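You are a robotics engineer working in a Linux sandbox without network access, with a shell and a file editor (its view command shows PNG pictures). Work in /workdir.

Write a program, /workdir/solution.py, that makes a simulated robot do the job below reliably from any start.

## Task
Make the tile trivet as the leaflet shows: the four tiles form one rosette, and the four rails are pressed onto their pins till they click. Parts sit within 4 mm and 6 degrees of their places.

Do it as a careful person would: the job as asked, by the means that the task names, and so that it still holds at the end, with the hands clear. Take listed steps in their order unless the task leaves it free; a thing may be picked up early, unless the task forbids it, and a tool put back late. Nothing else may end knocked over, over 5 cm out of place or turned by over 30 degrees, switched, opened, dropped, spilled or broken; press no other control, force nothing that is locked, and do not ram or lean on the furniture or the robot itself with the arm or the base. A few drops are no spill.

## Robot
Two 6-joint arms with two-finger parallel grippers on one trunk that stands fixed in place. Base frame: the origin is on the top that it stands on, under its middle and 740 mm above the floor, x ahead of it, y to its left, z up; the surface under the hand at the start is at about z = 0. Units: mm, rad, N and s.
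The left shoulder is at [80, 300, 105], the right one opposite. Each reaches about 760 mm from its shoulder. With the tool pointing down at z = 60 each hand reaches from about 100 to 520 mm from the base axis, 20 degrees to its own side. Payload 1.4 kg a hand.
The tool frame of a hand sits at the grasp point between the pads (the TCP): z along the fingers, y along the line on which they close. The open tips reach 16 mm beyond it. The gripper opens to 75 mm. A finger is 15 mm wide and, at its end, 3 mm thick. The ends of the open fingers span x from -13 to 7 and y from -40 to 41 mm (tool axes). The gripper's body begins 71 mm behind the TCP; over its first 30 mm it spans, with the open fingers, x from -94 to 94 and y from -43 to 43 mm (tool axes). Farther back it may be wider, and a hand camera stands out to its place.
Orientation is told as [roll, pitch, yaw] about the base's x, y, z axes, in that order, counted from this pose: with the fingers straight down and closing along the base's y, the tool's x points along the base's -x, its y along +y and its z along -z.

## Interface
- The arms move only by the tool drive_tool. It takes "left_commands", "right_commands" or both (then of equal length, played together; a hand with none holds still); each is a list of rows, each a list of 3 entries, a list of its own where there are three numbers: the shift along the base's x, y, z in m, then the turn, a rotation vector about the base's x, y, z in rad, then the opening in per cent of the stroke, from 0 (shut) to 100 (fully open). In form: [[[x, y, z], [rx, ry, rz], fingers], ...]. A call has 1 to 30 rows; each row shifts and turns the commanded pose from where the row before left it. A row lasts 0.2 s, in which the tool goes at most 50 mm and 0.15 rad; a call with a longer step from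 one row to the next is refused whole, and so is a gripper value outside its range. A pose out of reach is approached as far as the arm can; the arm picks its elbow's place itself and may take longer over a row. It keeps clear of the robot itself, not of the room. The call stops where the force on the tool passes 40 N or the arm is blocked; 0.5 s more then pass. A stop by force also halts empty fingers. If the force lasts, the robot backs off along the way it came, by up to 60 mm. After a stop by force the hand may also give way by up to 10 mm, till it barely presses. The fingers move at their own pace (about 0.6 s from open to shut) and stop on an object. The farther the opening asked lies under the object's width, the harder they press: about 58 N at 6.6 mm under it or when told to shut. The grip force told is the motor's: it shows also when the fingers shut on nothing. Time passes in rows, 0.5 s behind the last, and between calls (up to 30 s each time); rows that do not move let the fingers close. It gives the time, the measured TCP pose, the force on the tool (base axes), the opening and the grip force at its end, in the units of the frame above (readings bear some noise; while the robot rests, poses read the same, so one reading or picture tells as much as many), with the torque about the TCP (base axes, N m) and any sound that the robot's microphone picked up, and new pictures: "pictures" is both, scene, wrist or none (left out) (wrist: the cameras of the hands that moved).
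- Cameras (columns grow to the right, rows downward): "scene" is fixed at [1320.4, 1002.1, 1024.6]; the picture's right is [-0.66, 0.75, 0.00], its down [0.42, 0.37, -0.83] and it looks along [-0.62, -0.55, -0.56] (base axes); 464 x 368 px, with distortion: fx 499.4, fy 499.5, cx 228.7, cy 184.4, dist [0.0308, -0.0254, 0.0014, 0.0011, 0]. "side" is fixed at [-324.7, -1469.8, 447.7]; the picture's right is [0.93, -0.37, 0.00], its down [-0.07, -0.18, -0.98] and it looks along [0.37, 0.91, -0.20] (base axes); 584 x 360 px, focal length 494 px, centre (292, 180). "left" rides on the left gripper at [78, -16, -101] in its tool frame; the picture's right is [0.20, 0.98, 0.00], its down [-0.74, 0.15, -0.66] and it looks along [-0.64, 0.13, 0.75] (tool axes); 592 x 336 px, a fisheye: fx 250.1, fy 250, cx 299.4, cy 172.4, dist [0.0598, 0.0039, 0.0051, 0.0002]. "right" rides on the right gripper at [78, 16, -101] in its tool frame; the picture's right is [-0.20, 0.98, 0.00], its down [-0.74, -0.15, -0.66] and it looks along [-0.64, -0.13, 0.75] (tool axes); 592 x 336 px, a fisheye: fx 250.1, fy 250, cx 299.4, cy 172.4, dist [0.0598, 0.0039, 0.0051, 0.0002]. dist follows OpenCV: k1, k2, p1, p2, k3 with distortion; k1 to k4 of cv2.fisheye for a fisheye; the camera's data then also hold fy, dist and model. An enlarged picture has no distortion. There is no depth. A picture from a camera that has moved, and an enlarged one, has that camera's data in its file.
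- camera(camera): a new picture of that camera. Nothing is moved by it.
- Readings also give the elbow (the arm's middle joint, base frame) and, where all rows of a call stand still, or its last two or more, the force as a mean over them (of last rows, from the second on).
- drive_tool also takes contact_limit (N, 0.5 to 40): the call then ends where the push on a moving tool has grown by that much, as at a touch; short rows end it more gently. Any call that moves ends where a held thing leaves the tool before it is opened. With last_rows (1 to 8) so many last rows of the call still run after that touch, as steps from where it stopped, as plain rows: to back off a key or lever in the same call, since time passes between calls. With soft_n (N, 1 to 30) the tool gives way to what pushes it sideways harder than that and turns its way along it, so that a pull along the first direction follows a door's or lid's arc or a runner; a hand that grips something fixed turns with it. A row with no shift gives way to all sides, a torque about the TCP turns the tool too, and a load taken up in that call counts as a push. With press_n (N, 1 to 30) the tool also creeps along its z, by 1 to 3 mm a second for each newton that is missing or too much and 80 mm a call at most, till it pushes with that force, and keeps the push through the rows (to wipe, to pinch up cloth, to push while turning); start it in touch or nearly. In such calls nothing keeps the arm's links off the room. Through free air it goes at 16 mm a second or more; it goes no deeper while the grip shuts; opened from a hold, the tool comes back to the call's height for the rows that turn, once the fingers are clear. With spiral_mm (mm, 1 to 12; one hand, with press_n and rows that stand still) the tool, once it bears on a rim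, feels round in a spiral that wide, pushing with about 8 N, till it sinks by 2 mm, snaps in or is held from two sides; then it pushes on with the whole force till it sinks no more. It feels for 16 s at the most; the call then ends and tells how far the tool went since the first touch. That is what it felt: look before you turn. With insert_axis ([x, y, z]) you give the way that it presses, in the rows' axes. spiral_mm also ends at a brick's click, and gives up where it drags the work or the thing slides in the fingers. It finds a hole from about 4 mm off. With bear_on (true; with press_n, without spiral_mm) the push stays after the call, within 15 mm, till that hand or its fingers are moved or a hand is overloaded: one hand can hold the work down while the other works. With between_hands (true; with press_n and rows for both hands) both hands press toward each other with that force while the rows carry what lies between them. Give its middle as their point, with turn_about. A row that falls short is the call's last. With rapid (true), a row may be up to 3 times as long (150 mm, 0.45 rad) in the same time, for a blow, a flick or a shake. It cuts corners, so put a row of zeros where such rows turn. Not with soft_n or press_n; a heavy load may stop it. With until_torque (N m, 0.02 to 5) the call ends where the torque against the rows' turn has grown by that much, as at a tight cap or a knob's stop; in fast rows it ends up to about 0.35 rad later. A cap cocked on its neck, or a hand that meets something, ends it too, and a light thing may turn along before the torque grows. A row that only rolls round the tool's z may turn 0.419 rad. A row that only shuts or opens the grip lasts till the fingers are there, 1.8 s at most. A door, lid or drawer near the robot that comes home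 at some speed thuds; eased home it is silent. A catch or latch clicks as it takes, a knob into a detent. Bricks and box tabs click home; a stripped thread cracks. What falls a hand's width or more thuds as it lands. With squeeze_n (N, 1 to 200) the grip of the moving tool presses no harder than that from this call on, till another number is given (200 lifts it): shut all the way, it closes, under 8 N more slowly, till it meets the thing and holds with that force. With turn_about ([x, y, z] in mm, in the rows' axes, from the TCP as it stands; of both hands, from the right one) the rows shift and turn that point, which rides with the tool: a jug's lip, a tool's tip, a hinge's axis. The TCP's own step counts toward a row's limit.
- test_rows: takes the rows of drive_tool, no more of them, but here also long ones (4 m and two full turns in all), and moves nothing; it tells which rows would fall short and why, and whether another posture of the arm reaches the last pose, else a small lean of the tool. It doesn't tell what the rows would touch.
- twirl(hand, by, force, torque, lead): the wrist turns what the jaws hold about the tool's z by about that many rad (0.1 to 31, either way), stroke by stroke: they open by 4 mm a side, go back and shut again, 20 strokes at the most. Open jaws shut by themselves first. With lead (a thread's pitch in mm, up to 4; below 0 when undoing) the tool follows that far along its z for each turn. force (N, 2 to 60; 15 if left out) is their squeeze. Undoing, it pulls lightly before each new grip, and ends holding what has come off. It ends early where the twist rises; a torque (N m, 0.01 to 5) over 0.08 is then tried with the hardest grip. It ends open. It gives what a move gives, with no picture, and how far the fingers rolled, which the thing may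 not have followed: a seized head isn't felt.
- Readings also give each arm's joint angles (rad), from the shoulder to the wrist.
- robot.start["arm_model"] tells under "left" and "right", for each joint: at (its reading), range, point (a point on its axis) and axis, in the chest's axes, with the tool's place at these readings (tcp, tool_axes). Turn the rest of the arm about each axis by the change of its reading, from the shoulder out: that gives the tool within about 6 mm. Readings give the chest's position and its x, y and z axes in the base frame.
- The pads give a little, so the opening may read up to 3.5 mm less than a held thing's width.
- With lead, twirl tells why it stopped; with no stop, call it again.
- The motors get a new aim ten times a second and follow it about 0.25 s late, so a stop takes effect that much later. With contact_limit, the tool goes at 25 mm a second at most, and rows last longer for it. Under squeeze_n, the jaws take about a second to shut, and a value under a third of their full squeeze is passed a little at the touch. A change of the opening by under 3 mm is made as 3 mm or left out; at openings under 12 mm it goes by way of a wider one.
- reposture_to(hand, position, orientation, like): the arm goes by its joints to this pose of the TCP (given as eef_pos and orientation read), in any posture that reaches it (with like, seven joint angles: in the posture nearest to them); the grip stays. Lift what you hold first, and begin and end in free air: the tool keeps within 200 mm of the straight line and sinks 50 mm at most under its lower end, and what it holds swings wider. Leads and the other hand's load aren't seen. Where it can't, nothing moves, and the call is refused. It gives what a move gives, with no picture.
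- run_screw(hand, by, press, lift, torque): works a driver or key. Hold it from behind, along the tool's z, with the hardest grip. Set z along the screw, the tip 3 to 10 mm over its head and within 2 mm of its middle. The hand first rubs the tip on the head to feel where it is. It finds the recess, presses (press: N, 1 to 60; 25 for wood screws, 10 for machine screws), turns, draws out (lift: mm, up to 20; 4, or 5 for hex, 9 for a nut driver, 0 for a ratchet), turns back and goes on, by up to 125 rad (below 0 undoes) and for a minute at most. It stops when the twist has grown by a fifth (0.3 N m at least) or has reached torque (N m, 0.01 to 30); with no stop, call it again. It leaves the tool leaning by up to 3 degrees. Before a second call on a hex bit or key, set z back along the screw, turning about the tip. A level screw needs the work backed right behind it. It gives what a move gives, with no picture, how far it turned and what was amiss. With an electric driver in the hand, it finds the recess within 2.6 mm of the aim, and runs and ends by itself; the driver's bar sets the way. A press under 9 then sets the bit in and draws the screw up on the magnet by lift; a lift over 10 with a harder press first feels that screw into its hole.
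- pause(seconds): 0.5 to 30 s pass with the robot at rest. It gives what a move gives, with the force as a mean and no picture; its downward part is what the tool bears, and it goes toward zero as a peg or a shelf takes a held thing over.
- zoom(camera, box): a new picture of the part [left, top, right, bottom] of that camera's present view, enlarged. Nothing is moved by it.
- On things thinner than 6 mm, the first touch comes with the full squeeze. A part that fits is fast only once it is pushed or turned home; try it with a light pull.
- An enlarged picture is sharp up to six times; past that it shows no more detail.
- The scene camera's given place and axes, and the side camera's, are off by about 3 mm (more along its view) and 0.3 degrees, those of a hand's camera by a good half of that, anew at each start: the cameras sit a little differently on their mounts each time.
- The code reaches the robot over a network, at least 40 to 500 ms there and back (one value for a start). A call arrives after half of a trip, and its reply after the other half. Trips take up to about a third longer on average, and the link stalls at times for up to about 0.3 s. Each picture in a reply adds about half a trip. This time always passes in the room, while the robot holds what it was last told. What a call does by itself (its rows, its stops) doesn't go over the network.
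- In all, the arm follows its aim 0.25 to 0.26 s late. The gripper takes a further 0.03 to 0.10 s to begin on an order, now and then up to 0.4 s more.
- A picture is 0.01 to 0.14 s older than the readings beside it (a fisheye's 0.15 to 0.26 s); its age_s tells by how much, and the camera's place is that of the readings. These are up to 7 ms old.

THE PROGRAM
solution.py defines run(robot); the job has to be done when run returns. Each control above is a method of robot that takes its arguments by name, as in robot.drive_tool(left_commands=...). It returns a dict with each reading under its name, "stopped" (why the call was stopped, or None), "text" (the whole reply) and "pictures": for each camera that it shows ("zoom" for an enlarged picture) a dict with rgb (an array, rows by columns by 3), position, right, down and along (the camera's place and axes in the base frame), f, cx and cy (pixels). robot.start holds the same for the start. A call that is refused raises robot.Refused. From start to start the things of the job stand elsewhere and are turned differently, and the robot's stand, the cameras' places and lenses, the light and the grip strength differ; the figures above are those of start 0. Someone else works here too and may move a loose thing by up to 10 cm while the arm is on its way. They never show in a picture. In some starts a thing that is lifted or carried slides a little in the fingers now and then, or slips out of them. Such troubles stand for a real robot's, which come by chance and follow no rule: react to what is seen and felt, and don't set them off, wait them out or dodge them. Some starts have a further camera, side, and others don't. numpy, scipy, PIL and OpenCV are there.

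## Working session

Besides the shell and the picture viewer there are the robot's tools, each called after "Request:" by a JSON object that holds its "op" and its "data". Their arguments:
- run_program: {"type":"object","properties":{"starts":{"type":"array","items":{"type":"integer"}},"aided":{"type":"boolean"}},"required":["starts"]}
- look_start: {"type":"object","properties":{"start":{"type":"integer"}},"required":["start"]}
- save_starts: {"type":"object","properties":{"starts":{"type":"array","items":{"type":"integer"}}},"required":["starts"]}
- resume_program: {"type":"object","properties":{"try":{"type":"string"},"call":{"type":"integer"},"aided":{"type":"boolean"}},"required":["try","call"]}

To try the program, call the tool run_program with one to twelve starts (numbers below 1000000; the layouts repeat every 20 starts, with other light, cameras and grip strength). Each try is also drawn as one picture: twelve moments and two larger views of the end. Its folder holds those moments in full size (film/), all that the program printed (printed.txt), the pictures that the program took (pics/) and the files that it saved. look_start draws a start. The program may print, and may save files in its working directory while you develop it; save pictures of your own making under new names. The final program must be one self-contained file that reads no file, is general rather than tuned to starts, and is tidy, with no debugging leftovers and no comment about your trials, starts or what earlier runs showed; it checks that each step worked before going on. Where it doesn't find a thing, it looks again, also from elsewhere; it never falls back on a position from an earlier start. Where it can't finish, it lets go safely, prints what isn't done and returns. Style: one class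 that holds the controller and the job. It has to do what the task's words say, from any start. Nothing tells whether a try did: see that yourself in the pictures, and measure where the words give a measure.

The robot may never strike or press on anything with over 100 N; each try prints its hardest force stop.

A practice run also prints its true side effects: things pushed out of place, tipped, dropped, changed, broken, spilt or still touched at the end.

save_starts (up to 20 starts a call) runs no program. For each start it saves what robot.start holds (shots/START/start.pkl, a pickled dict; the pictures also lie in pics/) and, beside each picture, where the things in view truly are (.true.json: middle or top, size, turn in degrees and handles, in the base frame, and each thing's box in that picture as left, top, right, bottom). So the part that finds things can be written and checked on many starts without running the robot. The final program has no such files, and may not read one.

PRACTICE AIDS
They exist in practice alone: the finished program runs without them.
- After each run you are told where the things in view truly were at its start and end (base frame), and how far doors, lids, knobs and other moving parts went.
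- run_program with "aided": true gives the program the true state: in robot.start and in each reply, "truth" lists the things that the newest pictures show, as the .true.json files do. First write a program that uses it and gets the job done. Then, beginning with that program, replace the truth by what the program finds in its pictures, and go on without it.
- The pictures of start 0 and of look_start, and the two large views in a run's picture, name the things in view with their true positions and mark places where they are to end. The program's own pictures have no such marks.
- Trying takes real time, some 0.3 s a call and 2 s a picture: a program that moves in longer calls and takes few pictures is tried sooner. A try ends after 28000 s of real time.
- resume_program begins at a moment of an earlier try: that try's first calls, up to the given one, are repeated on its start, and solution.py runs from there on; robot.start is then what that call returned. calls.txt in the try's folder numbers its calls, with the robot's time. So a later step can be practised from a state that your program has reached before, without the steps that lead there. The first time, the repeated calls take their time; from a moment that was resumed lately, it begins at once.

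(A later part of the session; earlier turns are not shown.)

View /workdir/v/ends.png

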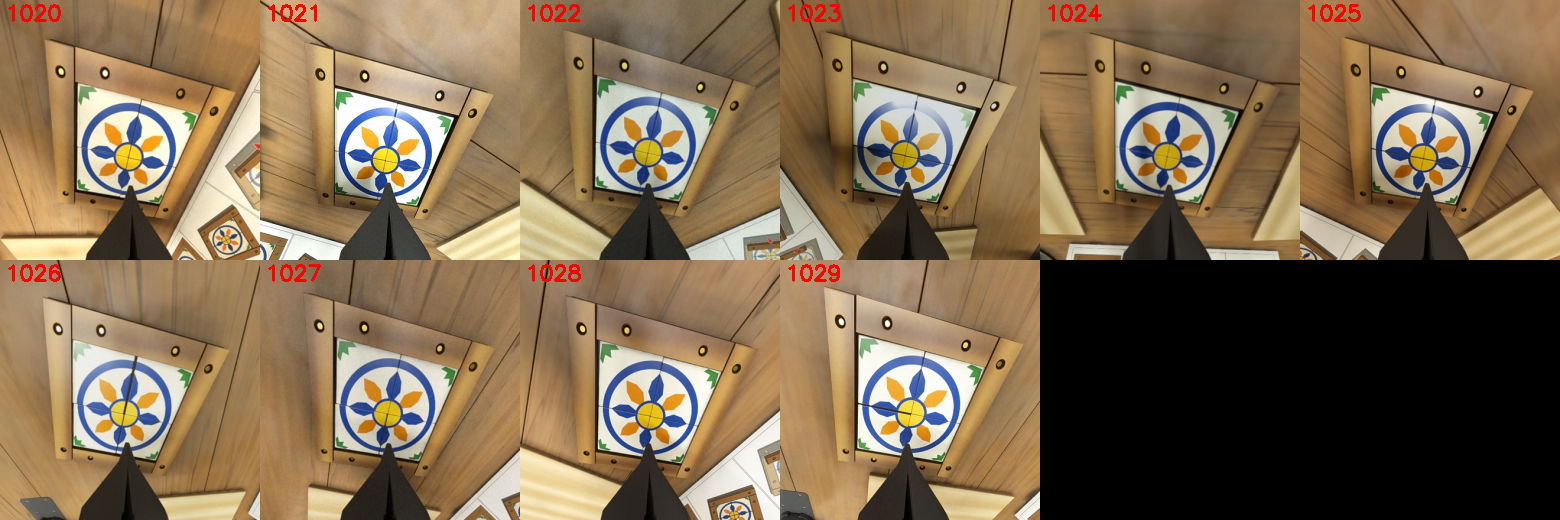

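```bash
cd /workdir && cmp trivet.py solution.py && echo same && wc -l solution.py && cat chk.py && cat ends.py
```

```text
same
1413 solution.py
"""stdin lines: start | base x y yaw | 4x tile x y z yaw | 4x rail x y z yaw (truth at the end)"""
import sys,numpy as np
for l in sys.stdin:
    v=[float(x) for x in l.replace('|',' ').split()]
    if not v: continue
    s,(bx,by,ba),P=v[0],v[1:4],np.array(v[4:]).reshape(-1,4)
    z=((P[:,0]-bx)+1j*(P[:,1]-by))*np.exp(-1j*np.radians(ba))
    t=z[:4]; tp=29.5*(np.sign(t.real)+1j*np.sign(t.imag))
    ta=(P[:4,3]-ba-(np.degrees(np.angle(tp))-45)+180)%360-180
    r=z[4:]; lng=np.abs(r.imag)>np.abs(r.real); rp=np.where(lng,70.5j*np.sign(r.imag),70.5*np.sign(r.real))
    ra=(P[4:,3]-ba+90)%180-90
    print(int(s),'tiles mm',np.abs(t-tp).round(1),'deg',ta,'z',set(P[:4,2]),'distinct',len(set(tp)),'| rails mm',np.abs(r-rp).round(1),'deg',ra,'z',set(P[4:,2]),len(set(rp)))
import glob,cv2,sys,numpy as np
ims=[]
for r in sorted(glob.glob('/workdir/runs/%s_start*'%sys.argv[1])):
    p=sorted(glob.glob(r+'/pics/*_zoom.png'))[-1]; im=cv2.resize(cv2.imread(p)[60:500,80:520],(260,260),interpolation=cv2.INTER_AREA); cv2.putText(im,r.split('start')[-1],(5,20),0,.7,(0,0,255),2); ims.append(im)
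ims+=[ims[0]*0]*(-len(ims)%6)
cv2.imwrite('/workdir/v/ends.png',np.vstack([np.hstack(ims[i:i+6]) for i in range(0,len(ims),6)]))
```

Request:
{"op": "run_program", "data": {"starts": [1030,1031,1032,1033,1034,1035,1036,1037,1038,1039]}}

```text
start 1030: the program ran to its end; ended at 558 s after 360 calls; force stops 0; side effects: none; picture: runs/042_start1030/film.png
truly, at the start (base frame, mm): trivet base middle [374.0, 148.0, 11.0], turned 176.0 degrees; patterned tile middle [121.0, 455.0, 5.0], turned -178.0 degrees; patterned tile middle [276.0, 409.0, 15.0], turned -176.0 degrees; patterned tile middle [443.0, 476.0, 12.0], turned -92.0 degrees; patterned tile middle [365.0, 347.0, 15.0], turned 13.0 degrees; long rail middle [417.0, -123.0, 17.0], turned -89.0 degrees; short rail middle [348.0, -222.0, 17.0], turned -24.0 degrees; long rail middle [374.0, -64.0, 17.0], turned 86.0 degrees; short rail middle [208.0, -151.0, 17.0], turned -29.0 degrees; tile board middle [332.0, 397.0, 5.0], turned -89.0 degrees; rail board middle [332.0, -125.0, 5.0], turned -89.0 degrees; jar carrier middle [575.0, -213.0, 16.0], turned -90.0 degrees; trivet leaflet middle [594.0, 122.0, 133.0], turned -91.0 degrees; tomato jar middle [475.0, 377.0, -214.0], turned -90.0 degrees; oak stave middle [340.0, 450.0, -212.0], turned -90.0 degrees; oak stave middle [275.0, 450.0, -212.0], turned -90.0 degrees
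truly, at the end (base frame, mm): trivet base middle [374.0, 148.0, 11.0], turned 176.0 degrees; patterned tile middle [343.0, 120.0, 16.0], turned 176.0 degrees; patterned tile middle [347.0, 178.0, 16.0], turned 86.0 degrees; patterned tile middle [401.0, 116.0, 16.0], turned -94.0 degrees; patterned tile middle [406.0, 174.0, 16.0], turned -5.0 degrees; long rail middle [368.0, 78.0, 18.0], turned -4.0 degrees; short rail middle [303.0, 153.0, 18.0], turned -4.0 degrees; long rail middle [379.0, 219.0, 18.0], turned 176.0 degrees; short rail middle [444.0, 143.0, 18.0], turned -5.0 degrees; tile board middle [332.0, 397.0, 5.0], turned -89.0 degrees; oak stave middle [275.0, 515.0, -212.0], turned -90.0 degrees; oak stave middle [210.0, 514.0, -212.0], turned -90.0 degrees; oak stave middle [275.0, 450.0, -212.0], turned -90.0 degrees; oak stave middle [210.0, 450.0, -212.0], turned -90.0 degrees; oak stave middle [340.0, 515.0, -212.0], turned -90.0 degrees; oak stave middle [340.0, 450.0, -212.0], turned -90.0 degrees
Setback: the tile isn't where it was
The trivet is assembled.

start 1031: the program ran to its end; ended at 439 s after 302 calls; force stops 0; side effects: none; picture: runs/042_start1031/film.png
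truly, at the start (base frame, mm): trivet base middle [336.0, 33.0, 11.0], turned -72.0 degrees; patterned tile middle [461.0, 304.0, 11.0], turned 1.0 degrees; patterned tile middle [238.0, 260.0, 15.0], turned 0.0 degrees; patterned tile middle [233.0, 346.0, 14.0], turned -38.0 degrees; patterned tile middle [422.0, 213.0, 15.0], turned -90.0 degrees; long rail middle [374.0, -280.0, 17.0], turned -71.0 degrees; short rail middle [482.0, -144.0, 11.0], turned 4.0 degrees; long rail middle [252.0, -126.0, 17.0], turned 176.0 degrees; short rail middle [249.0, -223.0, 17.0], turned 0.0 degrees; tile board middle [334.0, 259.0, 5.0], turned -92.0 degrees; rail board middle [335.0, -223.0, 5.0], turned -90.0 degrees; jar carrier middle [575.0, -313.0, 16.0], turned -90.0 degrees; trivet leaflet middle [595.0, 27.0, 133.0], turned -90.0 degrees; stave board middle [215.0, 317.0, -252.0], turned -90.0 degrees
truly, at the end (base frame, mm): trivet base middle [336.0, 33.0, 11.0], turned -72.0 degrees; patterned tile middle [374.0, 15.0, 16.0], turned -72.0 degrees; patterned tile middle [356.0, 71.0, 16.0], turned 18.0 degrees; patterned tile middle [318.0, -2.0, 16.0], turned -163.0 degrees; patterned tile middle [301.0, 54.0, 16.0], turned 108.0 degrees; long rail middle [269.0, 12.0, 18.0], turned 108.0 degrees; short rail middle [315.0, 100.0, 18.0], turned 107.0 degrees; long rail middle [403.0, 55.0, 18.0], turned 108.0 degrees; short rail middle [358.0, -34.0, 18.0], turned -72.0 degrees; tile board middle [334.0, 259.0, 5.0], turned -92.0 degrees; rail board middle [335.0, -223.0, 5.0], turned -90.0 degrees; jar carrier middle [575.0, -313.0, 16.0], turned -90.0 degrees; stave board middle [215.0, 317.0, -252.0], turned -90.0 degrees
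The trivet is assembled.

start 1032: the program ran to its end; ended at 469 s after 318 calls; force stops 0; side effects: none; picture: runs/042_start1032/film.png
truly, at the start (base frame, mm): trivet base middle [281.0, 62.0, 11.0], turned -111.0 degrees; patterned tile middle [280.0, 415.0, 15.0], turned 177.0 degrees; patterned tile middle [206.0, 227.0, 10.0], turned -104.0 degrees; patterned tile middle [464.0, 414.0, 11.0], turned 72.0 degrees; patterned tile middle [403.0, 239.0, 15.0], turned 166.0 degrees; long rail middle [400.0, -261.0, 17.0], turned -110.0 degrees; short rail middle [210.0, -99.0, 17.0], turned 84.0 degrees; long rail middle [338.0, -203.0, 17.0], turned -96.0 degrees; short rail middle [163.0, -195.0, 14.0], turned 46.0 degrees; tile board middle [335.0, 327.0, 5.0], turned -90.0 degrees; rail board middle [310.0, -200.0, 5.0], turned -96.0 degrees; jar carrier middle [575.0, -263.0, 16.0], turned -90.0 degrees; trivet leaflet middle [600.0, 107.0, 133.0], turned -89.0 degrees
truly, at the end (base frame, mm): trivet base middle [281.0, 62.0, 11.0], turned -110.0 degrees; patterned tile middle [266.0, 100.0, 16.0], turned 69.0 degrees; patterned tile middle [300.0, 25.0, 16.0], turned -111.0 degrees; patterned tile middle [320.0, 80.0, 16.0], turned -21.0 degrees; patterned tile middle [246.0, 46.0, 16.0], turned 159.0 degrees; long rail middle [347.0, 37.0, 18.0], turned -111.0 degrees; short rail middle [306.0, 128.0, 18.0], turned 70.0 degrees; long rail middle [215.0, 87.0, 18.0], turned -111.0 degrees; short rail middle [256.0, -4.0, 18.0], turned 70.0 degrees; tile board middle [335.0, 327.0, 5.0], turned -90.0 degrees; rail board middle [310.0, -200.0, 5.0], turned -96.0 degrees; jar carrier middle [575.0, -263.0, 16.0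], turned -90.0 degrees
The trivet is assembled.

start 1033: the program ran to its end; ended at 440 s after 354 calls; force stops 0; side effects: none; picture: runs/042_start1033/film.png
truly, at the start (base frame, mm): trivet base middle [377.0, -48.0, 11.0], turned 16.0 degrees; patterned tile middle [197.0, 232.0, 15.0], turned 134.0 degrees; patterned tile middle [202.0, 123.0, 11.0], turned 122.0 degrees; patterned tile middle [315.0, 224.0, 15.0], turned 150.0 degrees; patterned tile middle [420.0, 138.0, 14.0], turned 26.0 degrees; long rail middle [413.0, -300.0, 17.0], turned -89.0 degrees; short rail middle [314.0, -378.0, 17.0], turned -172.0 degrees; long rail middle [356.0, -302.0, 17.0], turned -89.0 degrees; short rail middle [214.0, -320.0, 17.0], turned 34.0 degrees; rail board middle [328.0, -303.0, 5.0], turned -89.0 degrees; tile board middle [306.0, 214.0, 5.0], turned -72.0 degrees; jar carrier middle [575.0, -363.0, 16.0], turned -90.0 degrees; trivet leaflet middle [596.0, -16.0, 133.0], turned -91.0 degrees; pressure plate middle [325.0, -401.0, -244.0], turned -90.0 degrees
truly, at the end (base frame, mm): trivet base middle [377.0, -48.0, 11.0], turned 16.0 degrees; patterned tile middle [415.0, -68.0, 16.0], turned -74.0 degrees; patterned tile middle [342.0, -29.0, 16.0], turned 107.0 degrees; patterned tile middle [359.0, -85.0, 16.0], turned -164.0 degrees; patterned tile middle [398.0, -12.0, 16.0], turned 17.0 degrees; long rail middle [397.0, -115.0, 18.0], turned -164.0 degrees; short rail middle [310.0, -67.0, 18.0], turned -164.0 degrees; long rail middle [357.0, 20.0, 18.0], turned -164.0 degrees; short rail middle [445.0, -28.0, 18.0], turned 16.0 degrees; rail board middle [328.0, -303.0, 5.0], turned -89.0 degrees;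 tile board middle [306.0, 214.0, 5.0], turned -72.0 degrees; jar carrier middle [575.0, -363.0, 16.0], turned -90.0 degrees; pressure plate middle [325.0, -401.0, -244.0], turned -90.0 degrees
The trivet is assembled.

start 1034: the program ran to its end; ended at 396 s after 285 calls; force stops 0; side effects: none; picture: runs/042_start1034/film.png
truly, at the start (base frame, mm): trivet base middle [378.0, 119.0, 11.0], turned -9.0 degrees; patterned tile middle [317.0, 422.0, 15.0], turned 179.0 degrees; patterned tile middle [292.0, 311.0, 15.0], turned 11.0 degrees; patterned tile middle [202.0, 313.0, 5.0], turned -173.0 degrees; patterned tile middle [430.0, 298.0, 15.0], turned -18.0 degrees; long rail middle [426.0, -159.0, 17.0], turned 78.0 degrees; short rail middle [204.0, -57.0, 17.0], turned 54.0 degrees; long rail middle [296.0, -198.0, 17.0], turned 104.0 degrees; short rail middle [203.0, -206.0, 17.0], turned 31.0 degrees; tile board middle [343.0, 400.0, 5.0], turned -92.0 degrees; rail board middle [326.0, -147.0, 5.0], turned -89.0 degrees; jar carrier middle [575.0, -213.0, 16.0], turned -90.0 degrees; trivet leaflet middle [598.0, 126.0, 133.0], turned -90.0 degrees; oak stave middle [340.0, 515.0, -212.0], turned -90.0 degrees; jar board middle [535.0, 327.0, -260.0], turned -90.0 degrees; oak stave middle [275.0, 515.0, -212.0], turned -90.0 degrees
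truly, at the end (base frame, mm): trivet base middle [378.0, 118.0, 11.0], turned -9.0 degrees; patterned tile middle [355.0, 150.0, 16.0], turned 81.0 degrees; patterned tile middle [404.0, 85.0, 16.0], turned -99.0 degrees; patterned tile middle [346.0, 93.0, 16.0], turned 171.0 degrees; patterned tile middle [413.0, 142.0, 16.0], turned -9.0 degrees; long rail middle [368.0, 49.0, 18.0], turned -9.0 degrees; short rail middle [448.0, 108.0, 18.0], turned 171.0 degrees; long rail middle [389.0, 188.0, 18.0], turned 171.0 degrees; short rail middle [309.0, 129.0, 18.0], turned -9.0 degrees; tile board middle [343.0, 400.0, 5.0], turned -92.0 degrees; oak stave middle [275.0, 515.0, -212.0], turned -90.0 degrees; oak stave middle [210.0, 514.0, -212.0], turned -90.0 degrees; oak stave middle [340.0, 515.0, -212.0], turned -90.0 degrees; rail board middle [326.0, -147.0, 5.0], turned -89.0 degrees; stave board middle [215.0, 417.0, -252.0], turned -90.0 degrees
The trivet is assembled.

start 1035: the program ran to its end; ended at 1043 s after 622 calls; force stops 0; side effects: none; picture: runs/042_start1035/film.png
truly, at the start (base frame, mm): trivet base middle [326.0, 141.0, 11.0], turned -169.0 degrees; patterned tile middle [290.0, 293.0, 15.0], turned 80.0 degrees; patterned tile middle [403.0, 329.0, 15.0], turned 0.0 degrees; patterned tile middle [370.0, 440.0, 15.0], turned 5.0 degrees; patterned tile middle [219.0, 429.0, 10.0], turned -146.0 degrees; long rail middle [214.0, -67.0, 17.0], turned 104.0 degrees; short rail middle [350.0, -43.0, 17.0], turned 106.0 degrees; long rail middle [386.0, -155.0, 17.0], turned 50.0 degrees; short rail middle [171.0, -176.0, 14.0], turned 92.0 degrees; tile board middle [356.0, 361.0, 5.0], turned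 -89.0 degrees; trivet leaflet middle [578.0, 170.0, 133.0], turned -88.0 degrees; jar carrier middle [575.0, -213.0, 16.0], turned -90.0 degrees; rail board middle [323.0, -117.0, 5.0], turned -88.0 degrees
truly, at the end (base frame, mm): trivet base middle [326.0, 141.0, 11.0], turned -169.0 degrees; patterned tile middle [305.0, 106.0, 16.0], turned -169.0 degrees; patterned tile middle [362.0, 117.0, 16.0], turned -79.0 degrees; patterned tile middle [350.0, 174.0, 16.0], turned 11.0 degrees; patterned tile middle [292.0, 163.0, 16.0], turned 101.0 degrees; long rail middle [312.0, 210.0, 18.0], turned -169.0 degrees; short rail middle [395.0, 155.0, 18.0], turned -169.0 degrees; long rail middle [340.0, 72.0, 18.0], turned 11.0 degrees; short rail middle [257.0, 127.0, 18.0], turned -169.0 degrees; tile board middle [356.0, 361.0, 5.0], turned -89.0 degrees; rail board middle [323.0, -117.0, 5.0], turned -88.0 degrees; jar carrier middle [575.0, -213.0, 16.0], turned -90.0 degrees
Setback: the short rail isn't between the fingers as it should be
Setback: the short rail doesn't click
Setback: the short rail doesn't click
The trivet is assembled.

start 1036: the program ran to its end; ended at 467 s after 350 calls; force stops 0; side effects: none; picture: runs/042_start1036/film.png
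truly, at the start (base frame, mm): trivet base middle [319.0, -16.0, 11.0], turned 89.0 degrees; patterned tile middle [196.0, 281.0, 10.0], turned 63.0 degrees; patterned tile middle [263.0, 167.0, 14.0], turned 37.0 degrees; patterned tile middle [364.0, 365.0, 15.0], turned -98.0 degrees; patterned tile middle [364.0, 212.0, 15.0], turned -35.0 degrees; long rail middle [409.0, -260.0, 17.0], turned -92.0 degrees; short rail middle [306.0, -220.0, 17.0], turned -1.0 degrees; long rail middle [363.0, -220.0, 17.0], turned -91.0 degrees; short rail middle [214.0, -223.0, 17.0], turned -178.0 degrees; tile board middle [333.0, 278.0, 5.0], turned -87.0 degrees; rail board middle [335.0, -220.0, 5.0], turned -91.0 degrees; jar carrier middle [575.0, -313.0, 16.0], turned -90.0 degrees; trivet leaflet middle [586.0, 14.0, 133.0], turned -90.0 degrees; stave board middle [215.0, 317.0, -252.0], turned -90.0 degrees
truly, at the end (base frame, mm): trivet base middle [319.0, -16.0, 11.0], turned 89.0 degrees; patterned tile middle [348.0, -45.0, 16.0], turned -92.0 degrees; patterned tile middle [350.0, 14.0, 16.0], turned -1.0 degrees; patterned tile middle [292.0, 15.0, 16.0], turned 89.0 degrees; patterned tile middle [290.0, -43.0, 16.0], turned 179.0 degrees; long rail middle [390.0, -17.0, 18.0], turned -91.0 degrees; short rail middle [320.0, 55.0, 18.0], turned -91.0 degrees; long rail middle [249.0, -15.0, 18.0], turned -91.0 degrees; short rail middle [318.0, -86.0, 18.0], turned 89.0 degrees; tile board middle [333.0, 278.0, 5.0], turned -87.0 degrees; rail board middle [335.0, -220.0, 5.0], turned -91.0 degrees; jar carrier middle [575.0, -313.0, 16.0], turned -90.0 degrees; stave board middle [215.0, 317.0, -252.0], turned -90.0 degrees
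The trivet is assembled.

start 1037: the program ran to its end; ended at 487 s after 344 calls; force stops 0; side effects: none; picture: runs/042_start1037/film.png
truly, at the start (base frame, mm): trivet base middle [245.0, 104.0, 11.0], turned -91.0 degrees; patterned tile middle [465.0, 428.0, 5.0], turned 82.0 degrees; patterned tile middle [294.0, 260.0, 15.0], turned 11.0 degrees; patterned tile middle [222.0, 429.0, 15.0], turned 53.0 degrees; patterned tile middle [201.0, 324.0, 10.0], turned -99.0 degrees; long rail middle [420.0, -173.0, 17.0], turned -90.0 degrees; short rail middle [296.0, -110.0, 17.0], turned 172.0 degrees; long rail middle [363.0, -173.0, 17.0], turned -90.0 degrees; short rail middle [162.0, -194.0, 7.0], turned -28.0 degrees; tile board middle [330.0, 338.0, 5.0], turned -86.0 degrees; rail board middle [335.0, -173.0, 5.0], turned -90.0 degrees; jar carrier middle [575.0, -263.0, 16.0], turned -90.0 degrees; trivet leaflet middle [584.0, 91.0, 133.0], turned -88.0 degrees; hoop board middle [215.0, -213.0, -260.0], turned -90.0 degrees
truly, at the end (base frame, mm): trivet base middle [245.0, 104.0, 11.0], turned -91.0 degrees; patterned tile middle [276.0, 134.0, 16.0], turned -1.0 degrees; patterned tile middle [275.0, 76.0, 16.0], turned -91.0 degrees; patterned tile middle [217.0, 77.0, 16.0], turned 180.0 degrees; patterned tile middle [217.0, 135.0, 16.0], turned 90.0 degrees; long rail middle [174.0, 105.0, 18.0], turned -91.0 degrees; short rail middle [246.0, 175.0, 18.0], turned -91.0 degrees; long rail middle [315.0, 104.0, 18.0], turned -91.0 degrees; short rail middle [244.0, 34.0, 18.0], turned -91.0 degrees; tile board middle [330.0, 338.0, 5.0], turned -86.0 degrees; rail board middle [335.0, -173.0, 5.0],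 turned -90.0 degrees; jar carrier middle [575.0, -263.0, 16.0], turned -90.0 degrees
The trivet is assembled.

start 1038: the program ran to its end; ended at 547 s after 359 calls; force stops 0; side effects: none; picture: runs/042_start1038/film.png
truly, at the start (base frame, mm): trivet base middle [345.0, -3.0, 11.0], turned 89.0 degrees; patterned tile middle [301.0, 342.0, 15.0], turned 115.0 degrees; patterned tile middle [225.0, 200.0, 13.0], turned 131.0 degrees; patterned tile middle [344.0, 215.0, 15.0], turned -75.0 degrees; patterned tile middle [444.0, 223.0, 14.0], turned -89.0 degrees; long rail middle [412.0, -233.0, 17.0], turned -84.0 degrees; short rail middle [299.0, -244.0, 17.0], turned 6.0 degrees; long rail middle [342.0, -278.0, 17.0], turned 99.0 degrees; short rail middle [172.0, -218.0, 13.0], turned -135.0 degrees; tile board middle [338.0, 261.0, 5.0], turned -90.0 degrees; rail board middle [328.0, -241.0, 5.0], turned -84.0 degrees; jar carrier middle [575.0, -313.0, 16.0], turned -90.0 degrees; trivet leaflet middle [595.0, 27.0, 133.0], turned -90.0 degrees
truly, at the end (base frame, mm): trivet base middle [345.0, -3.0, 11.0], turned 89.0 degrees; patterned tile middle [317.0, 27.0, 16.0], turned 89.0 degrees; patterned tile middle [376.0, 27.0, 16.0], turned -1.0 degrees; patterned tile middle [375.0, -32.0, 16.0], turned -91.0 degrees; patterned tile middle [316.0, -31.0, 16.0], turned 179.0 degrees; long rail middle [415.0, -5.0, 18.0], turned -91.0 degrees; short rail middle [346.0, 67.0, 18.0], turned -91.0 degrees; long rail middle [274.0, -2.0, 18.0], turned 89.0 degrees; short rail middle [344.0, -74.0, 18.0], turned -91.0 degrees; tile board middle [338.0, 261.0, 5.0], turned -90.0 degrees; rail board middle [328.0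, -241.0, 5.0], turned -84.0 degrees; jar carrier middle [575.0, -313.0, 16.0], turned -90.0 degrees
The trivet is assembled.

start 1039: the program ran to its end; ended at 520 s after 336 calls; force stops 0; side effects: none; picture: runs/042_start1039/film.png
truly, at the start (base frame, mm): trivet base middle [357.0, 52.0, 11.0], turned 94.0 degrees; patterned tile middle [299.0, 375.0, 13.0], turned -80.0 degrees; patterned tile middle [350.0, 233.0, 15.0], turned -98.0 degrees; patterned tile middle [453.0, 356.0, 11.0], turned 95.0 degrees; patterned tile middle [431.0, 203.0, 15.0], turned 3.0 degrees; long rail middle [411.0, -228.0, 17.0], turned -93.0 degrees; short rail middle [279.0, -132.0, 17.0], turned -166.0 degrees; long rail middle [354.0, -225.0, 17.0], turned -93.0 degrees; short rail middle [196.0, -240.0, 17.0], turned -62.0 degrees; tile board middle [339.0, 271.0, 5.0], turned -88.0 degrees; rail board middle [326.0, -224.0, 5.0], turned -93.0 degrees; jar carrier middle [575.0, -313.0, 16.0], turned -90.0 degrees; trivet leaflet middle [593.0, 33.0, 133.0], turned -92.0 degrees; hoop board middle [215.0, -263.0, -260.0], turned -90.0 degrees
truly, at the end (base frame, mm): trivet base middle [357.0, 52.0, 11.0], turned 94.0 degrees; patterned tile middle [331.0, 23.0, 16.0], turned -176.0 degrees; patterned tile middle [328.0, 80.0, 16.0], turned 94.0 degrees; patterned tile middle [386.0, 84.0, 16.0], turned 4.0 degrees; patterned tile middle [390.0, 25.0, 16.0], turned -86.0 degrees; long rail middle [428.0, 56.0, 18.0], turned -86.0 degrees; short rail middle [362.0, -19.0, 18.0], turned 94.0 degrees; long rail middle [287.0, 47.0, 18.0], turned -86.0 degrees; short rail middle [353.0, 122.0, 18.0], turned 94.0 degrees; tile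 board middle [339.0, 271.0, 5.0], turned -88.0 degrees; rail board middle [326.0, -224.0, 5.0], turned -93.0 degrees; jar carrier middle [575.0, -313.0, 16.0], turned -90.0 degrees
Setback: the tile isn't between the fingers as it should be
The trivet is assembled.
```

```bash
cd /workdir && python3 chk.py <<'E'
1030 374 148 176 343 120 16 176 347 178 16 86 401 116 16 -94 406 174 16 -5 368 78 18 -4 303 153 18 -4 379 219 18 176 444 143 18 -5
1031 336 33 -72 374 15 16 -72 356 71 16 18 318 -2 16 -163 301 54 16 108 269 12 18 108 315 100 18 107 403 55 18 108 358 -34 18 -72
1032 281 62 -110 266 100 16 69 300 25 16 -111 320 80 16 -21 246 46 16 159 347 37 18 -111 306 128 18 70 215 87 18 -111 256 -4 18 70
1033 377 -48 16 415 -68 16 -74 342 -29 16 107 359 -85 16 -164 398 -12 16 17 397 -115 18 -164 310 -67 18 -164 357 20 18 -164 445 -28 18 16
1034 378 118 -9 355 150 16 81 404 85 16 -99 346 93 16 171 413 142 16 -9 368 49 18 -9 448 108 18 171 389 188 18 171 309 129 18 -9
1035 326 141 -169 305 106 16 -169 362 117 16 -79 350 174 16 11 292 163 16 101 312 210 18 -169 395 155 18 -169 340 72 18 11 257 127 18 -169
1036 319 -16 89 348 -45 16 -92 350 14 16 -1 292 15 16 89 290 -43 16 179 390 -17 18 -91 320 55 18 -91 249 -15 18 -91 318 -86 18 89
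1037 245 104 -91 276 134 16 -1 275 76 16 -91 217 77 16 180 217 135 16 90 174 105 18 -91 246 175 18 -91 315 104 18 -91 244 34 18 -91
1038 345 -3 89 317 27 16 89 376 27 16 -1 375 -32 16 -91 316 -31 16 179 415 -5 18 -91 346 67 18 -91 274 -2 18 89 344 -74 18 -91
1039 357 52 94 331 23 16 -176 328 80 16 94 386 84 16 4 390 25 16 -86 428 56 18 -86 362 -19 18 94 287 47 18 -86 353 122 18 94
E
python3 ends.py 042; cat runs/042_start1035/printed.txt; cat fails.py
```

```text
1030 tiles mm [0.8 1.5 0.6 1.5] deg [ 0.  0.  0. -1.] z {np.float64(16.0)} distinct 4 | rails mm [1.1 0.7 0.7 0.3] deg [ 0.  0.  0. -1.] z {np.float64(18.0)} 4
1031 tiles mm [1.3 1.3 2.4 3. ] deg [ 0.  0. -1.  0.] z {np.float64(16.0)} distinct 4 | rails mm [0.8 0.8 0.2 0.2] deg [ 0. -1.  0.  0.] z {np.float64(18.0)} 4
1032 tiles mm [2.6 1.6 1.2 3.2] deg [-1. -1. -1. -1.] z {np.float64(16.0)} distinct 4 | rails mm [0.9 0.9 0.9 0.9] deg [-1.  0. -1.  0.] z {np.float64(18.0)} 4
1033 tiles mm [1.5 1.9 2.3 0.9] deg [0. 1. 0. 1.] z {np.float64(16.0)} distinct 4 | rails mm [1.  0.9 0.6 0.6] deg [0. 0. 0. 0.] z {np.float64(18.0)} 4
1034 tiles mm [2.3 1.7 1.8 1.4] deg [0. 0. 0. 0.] z {np.float64(16.0)} distinct 4 | rails mm [1.2 1.1 0.4 0.6] deg [0. 0. 0. 0.] z {np.float64(18.0)} 4
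1035 tiles mm [2.4 1.6 1.7 1.5] deg [0. 0. 0. 0.] z {np.float64(16.0)} distinct 4 | rails mm [0.6 0.6 0.6 0.6] deg [0. 0. 0. 0.] z {np.float64(18.0)} 4
1036 tiles mm [1.  1.4 2.2 2.2] deg [-1.  0.  0.  0.] z {np.float64(16.0)} distinct 4 | rails mm [0.6 0.6 0.5 0.5] deg [0. 0. 0. 0.] z {np.float64(18.0)} 4
1037 tiles mm [1.4 2.3 2.8 1.4] deg [0. 0. 1. 1.] z {np.float64(16.0)} distinct 4 | rails mm [0.6 0.6 1.3 0.5] deg [0. 0. 0. 0.] z {np.float64(18.0)} 4
1038 tiles mm [1.  1.4 1.4 1.4] deg [0. 0. 0. 0.] z {np.float64(16.0)} distinct 4 | rails mm [0.9 0.5 0.6 0.6] deg [0. 0. 0. 0.] z {np.float64(18.0)} 4
1039 tiles mm [2.8 2.6 1.7 1.6] deg [0. 0. 0. 0.] z {np.float64(16.0)} distinct 4 | rails mm [1.1 0.7 0.3 1. ] deg [0. 0. 0. 0.] z {np.float64(18.0)} 4
Setback: the short rail isn't between the fingers as it should be
Setback: the short rail doesn't click
Setback: the short rail doesn't click
The trivet is assembled.
import glob,os,cv2,json,sys,numpy as np
ims=[]
for d in sorted(sum((glob.glob('runs/%s_start*'%r) for r in sys.argv[1:]),[])):
    if d.endswith('029_start1015'): continue
    fs=sorted(glob.glob(d+'/pics/*_zoom.png'),key=lambda f:int(os.path.basename(f).split('_')[0]))
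    F=[json.load(open(f[:-3]+'json'))['f'] for f in fs]
    wide=F[2]
    why=[l.strip()[9:] for l in open(d+'/printed.txt') if l.startswith('Setback')]
    k=0
    for i in range(14,len(fs)-1):
        if abs(F[i]-wide)>8 and abs(F[i+1]-wide)<8:
            for j in (i-3,i) if 0 else (i,):
                im=cv2.resize(cv2.imread(fs[j]),(310,310),interpolation=cv2.INTER_AREA)
                cv2.putText(im,d[-4:]+' #%d'%(j+1),(3,20),0,.7,(0,0,255),2); cv2.putText(im,why[k][4:44] if k<len(why) else '',(3,300),0,.42,(255,0,255),1); ims.append(im)
            print(d,j+1,os.path.basename(fs[j]),why[k] if k<len(why) else '');k+=1
while len(ims)%5: ims.append(np.zeros_like(ims[0]))
cv2.imwrite('v/a.png',np.vstack([np.hstack(ims[i:i+5]) for i in range(0,len(ims),5)]))
```

View /workdir/v/ends.png

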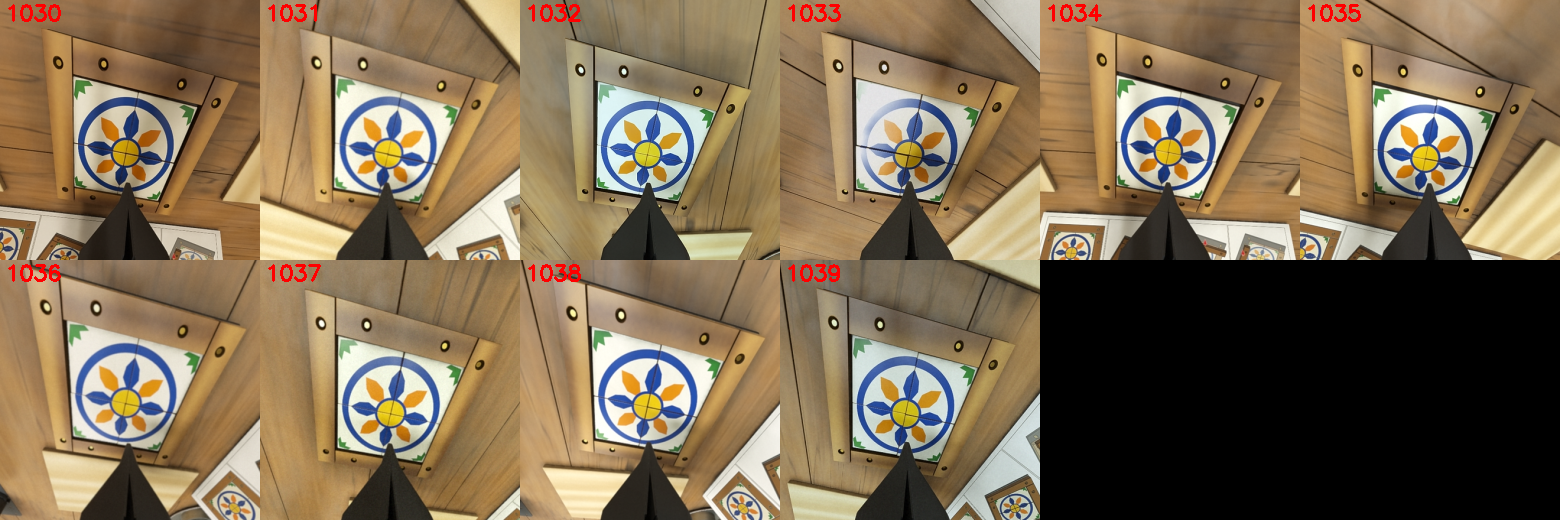

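View /workdir/runs/042_start1035/film.png

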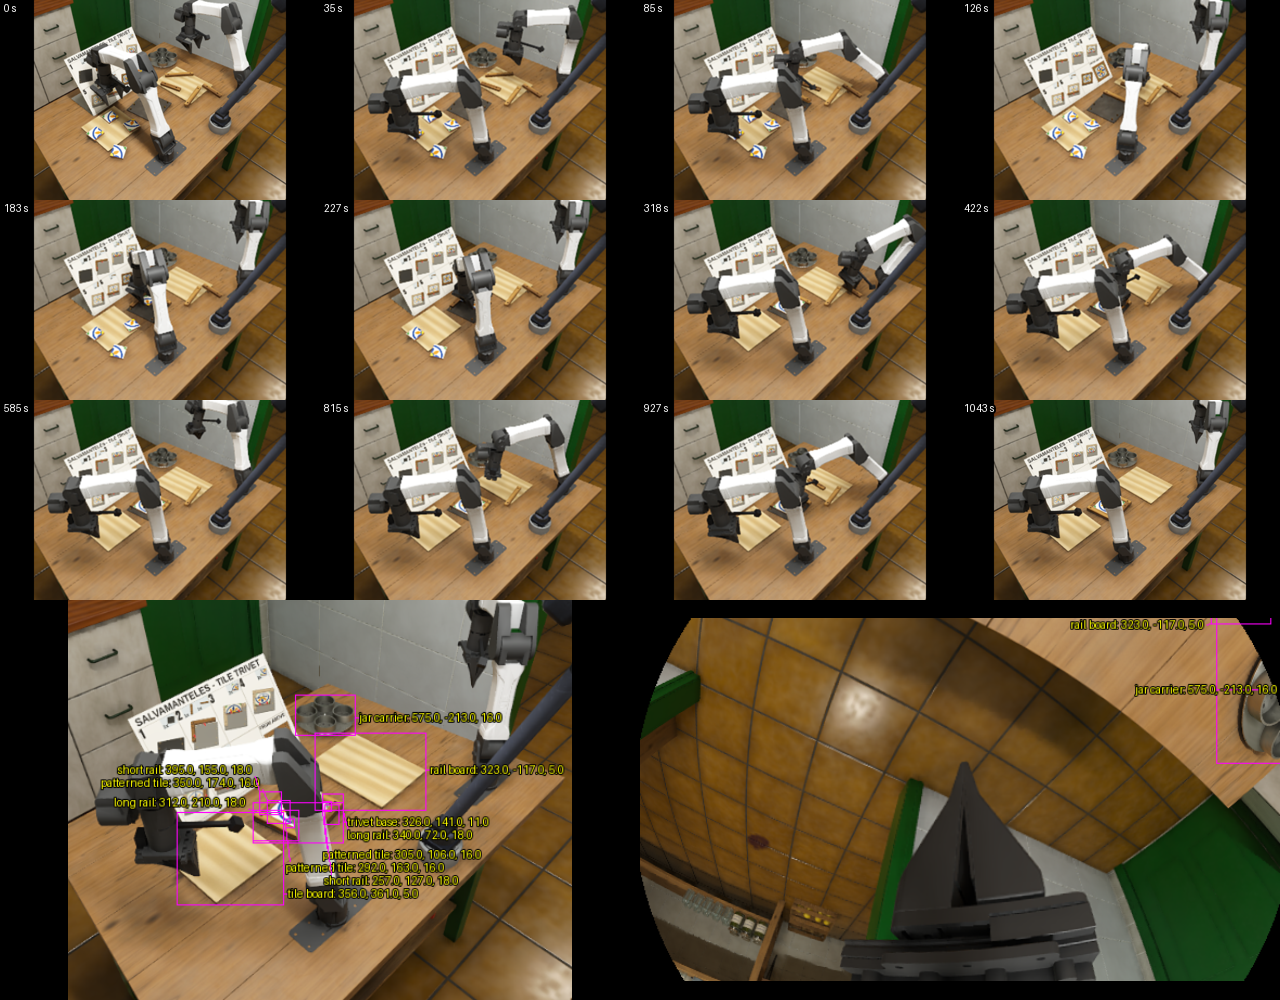

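```bash
cd /workdir && python3 fails.py 042; grep -n -i -E "click|thud|leaves|left the|stopp" runs/042_start1035/calls.txt | cut -c1-220 | head -40; head -5 runs/042_start1035/calls.txt | cut -c1-300; for s in 1030 1039; do echo $s; grep -n -i -E "thud|leaves|left the" runs/042_start$s/calls.txt | cut -c1-220 | head; done
```

```text
runs/042_start1030 26 126_zoom.png the tile isn't where it was
runs/042_start1035 55 266_zoom.png the short rail isn't between the fingers as it should be
runs/042_start1035 81 385_zoom.png the short rail doesn't click
runs/042_start1035 107 484_zoom.png the short rail doesn't click
runs/042_start1039 39 187_zoom.png the tile isn't between the fingers as it should be
1 3.0 s drive_tool
2 3.8 s drive_tool
3 3.8 s zoom
4 6.9 s drive_tool
5 7.6 s drive_tool
1030
1039
```

View /workdir/v/a.png

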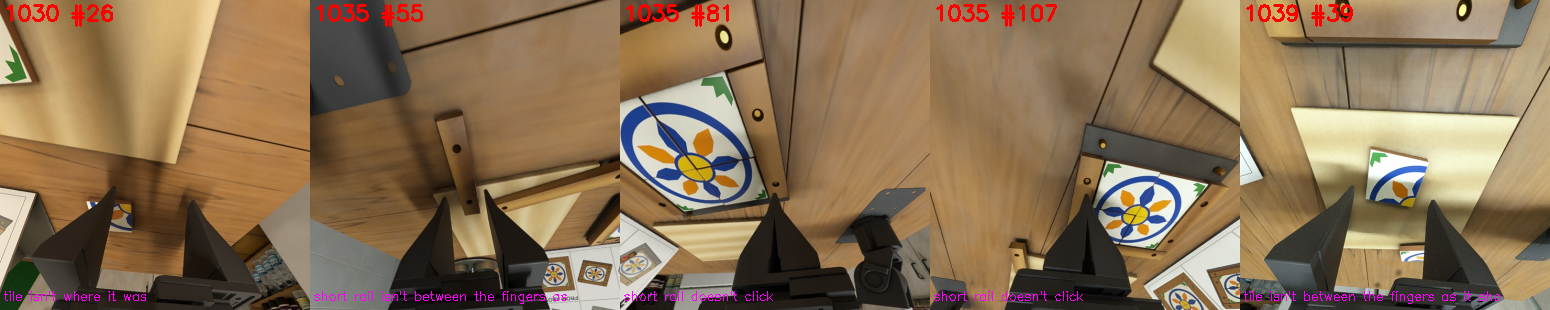

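```bash
cd /workdir && grep -n -i "click" solution.py; ls runs/042_start1035; ls runs/042_start1035/pics | wc -l
```

```text
874:        self.marks, self.clicked = [], False
895:            self.clicked |= "snap" in self.reading["text"]
950:        """Press straight down with the fingertips, ever harder till something clicks, and ease off the same way."""
957:            if self.clicked:
969:        self.clicked |= "snap" in reply["text"]
1240:            if self.clicked or (miss[:, 2].max() < 8.3 and np.abs(miss[:, :2]).max() < 2):
1265:        """Press the rail home with the fingertips till it clicks, in the middle and if need be by each pin."""
1275:            if self.clicked:
1278:        if alike(rail, thing(rail.shape, place), 6.5):  # down on its pins without a click: it lies upside down
1280:        raise RuntimeError("the %s doesn't click" % rail.shape.name)
1344:        self.clicked = False
calls.txt
film
film.png
pics
printed.txt
solution.py
314
```

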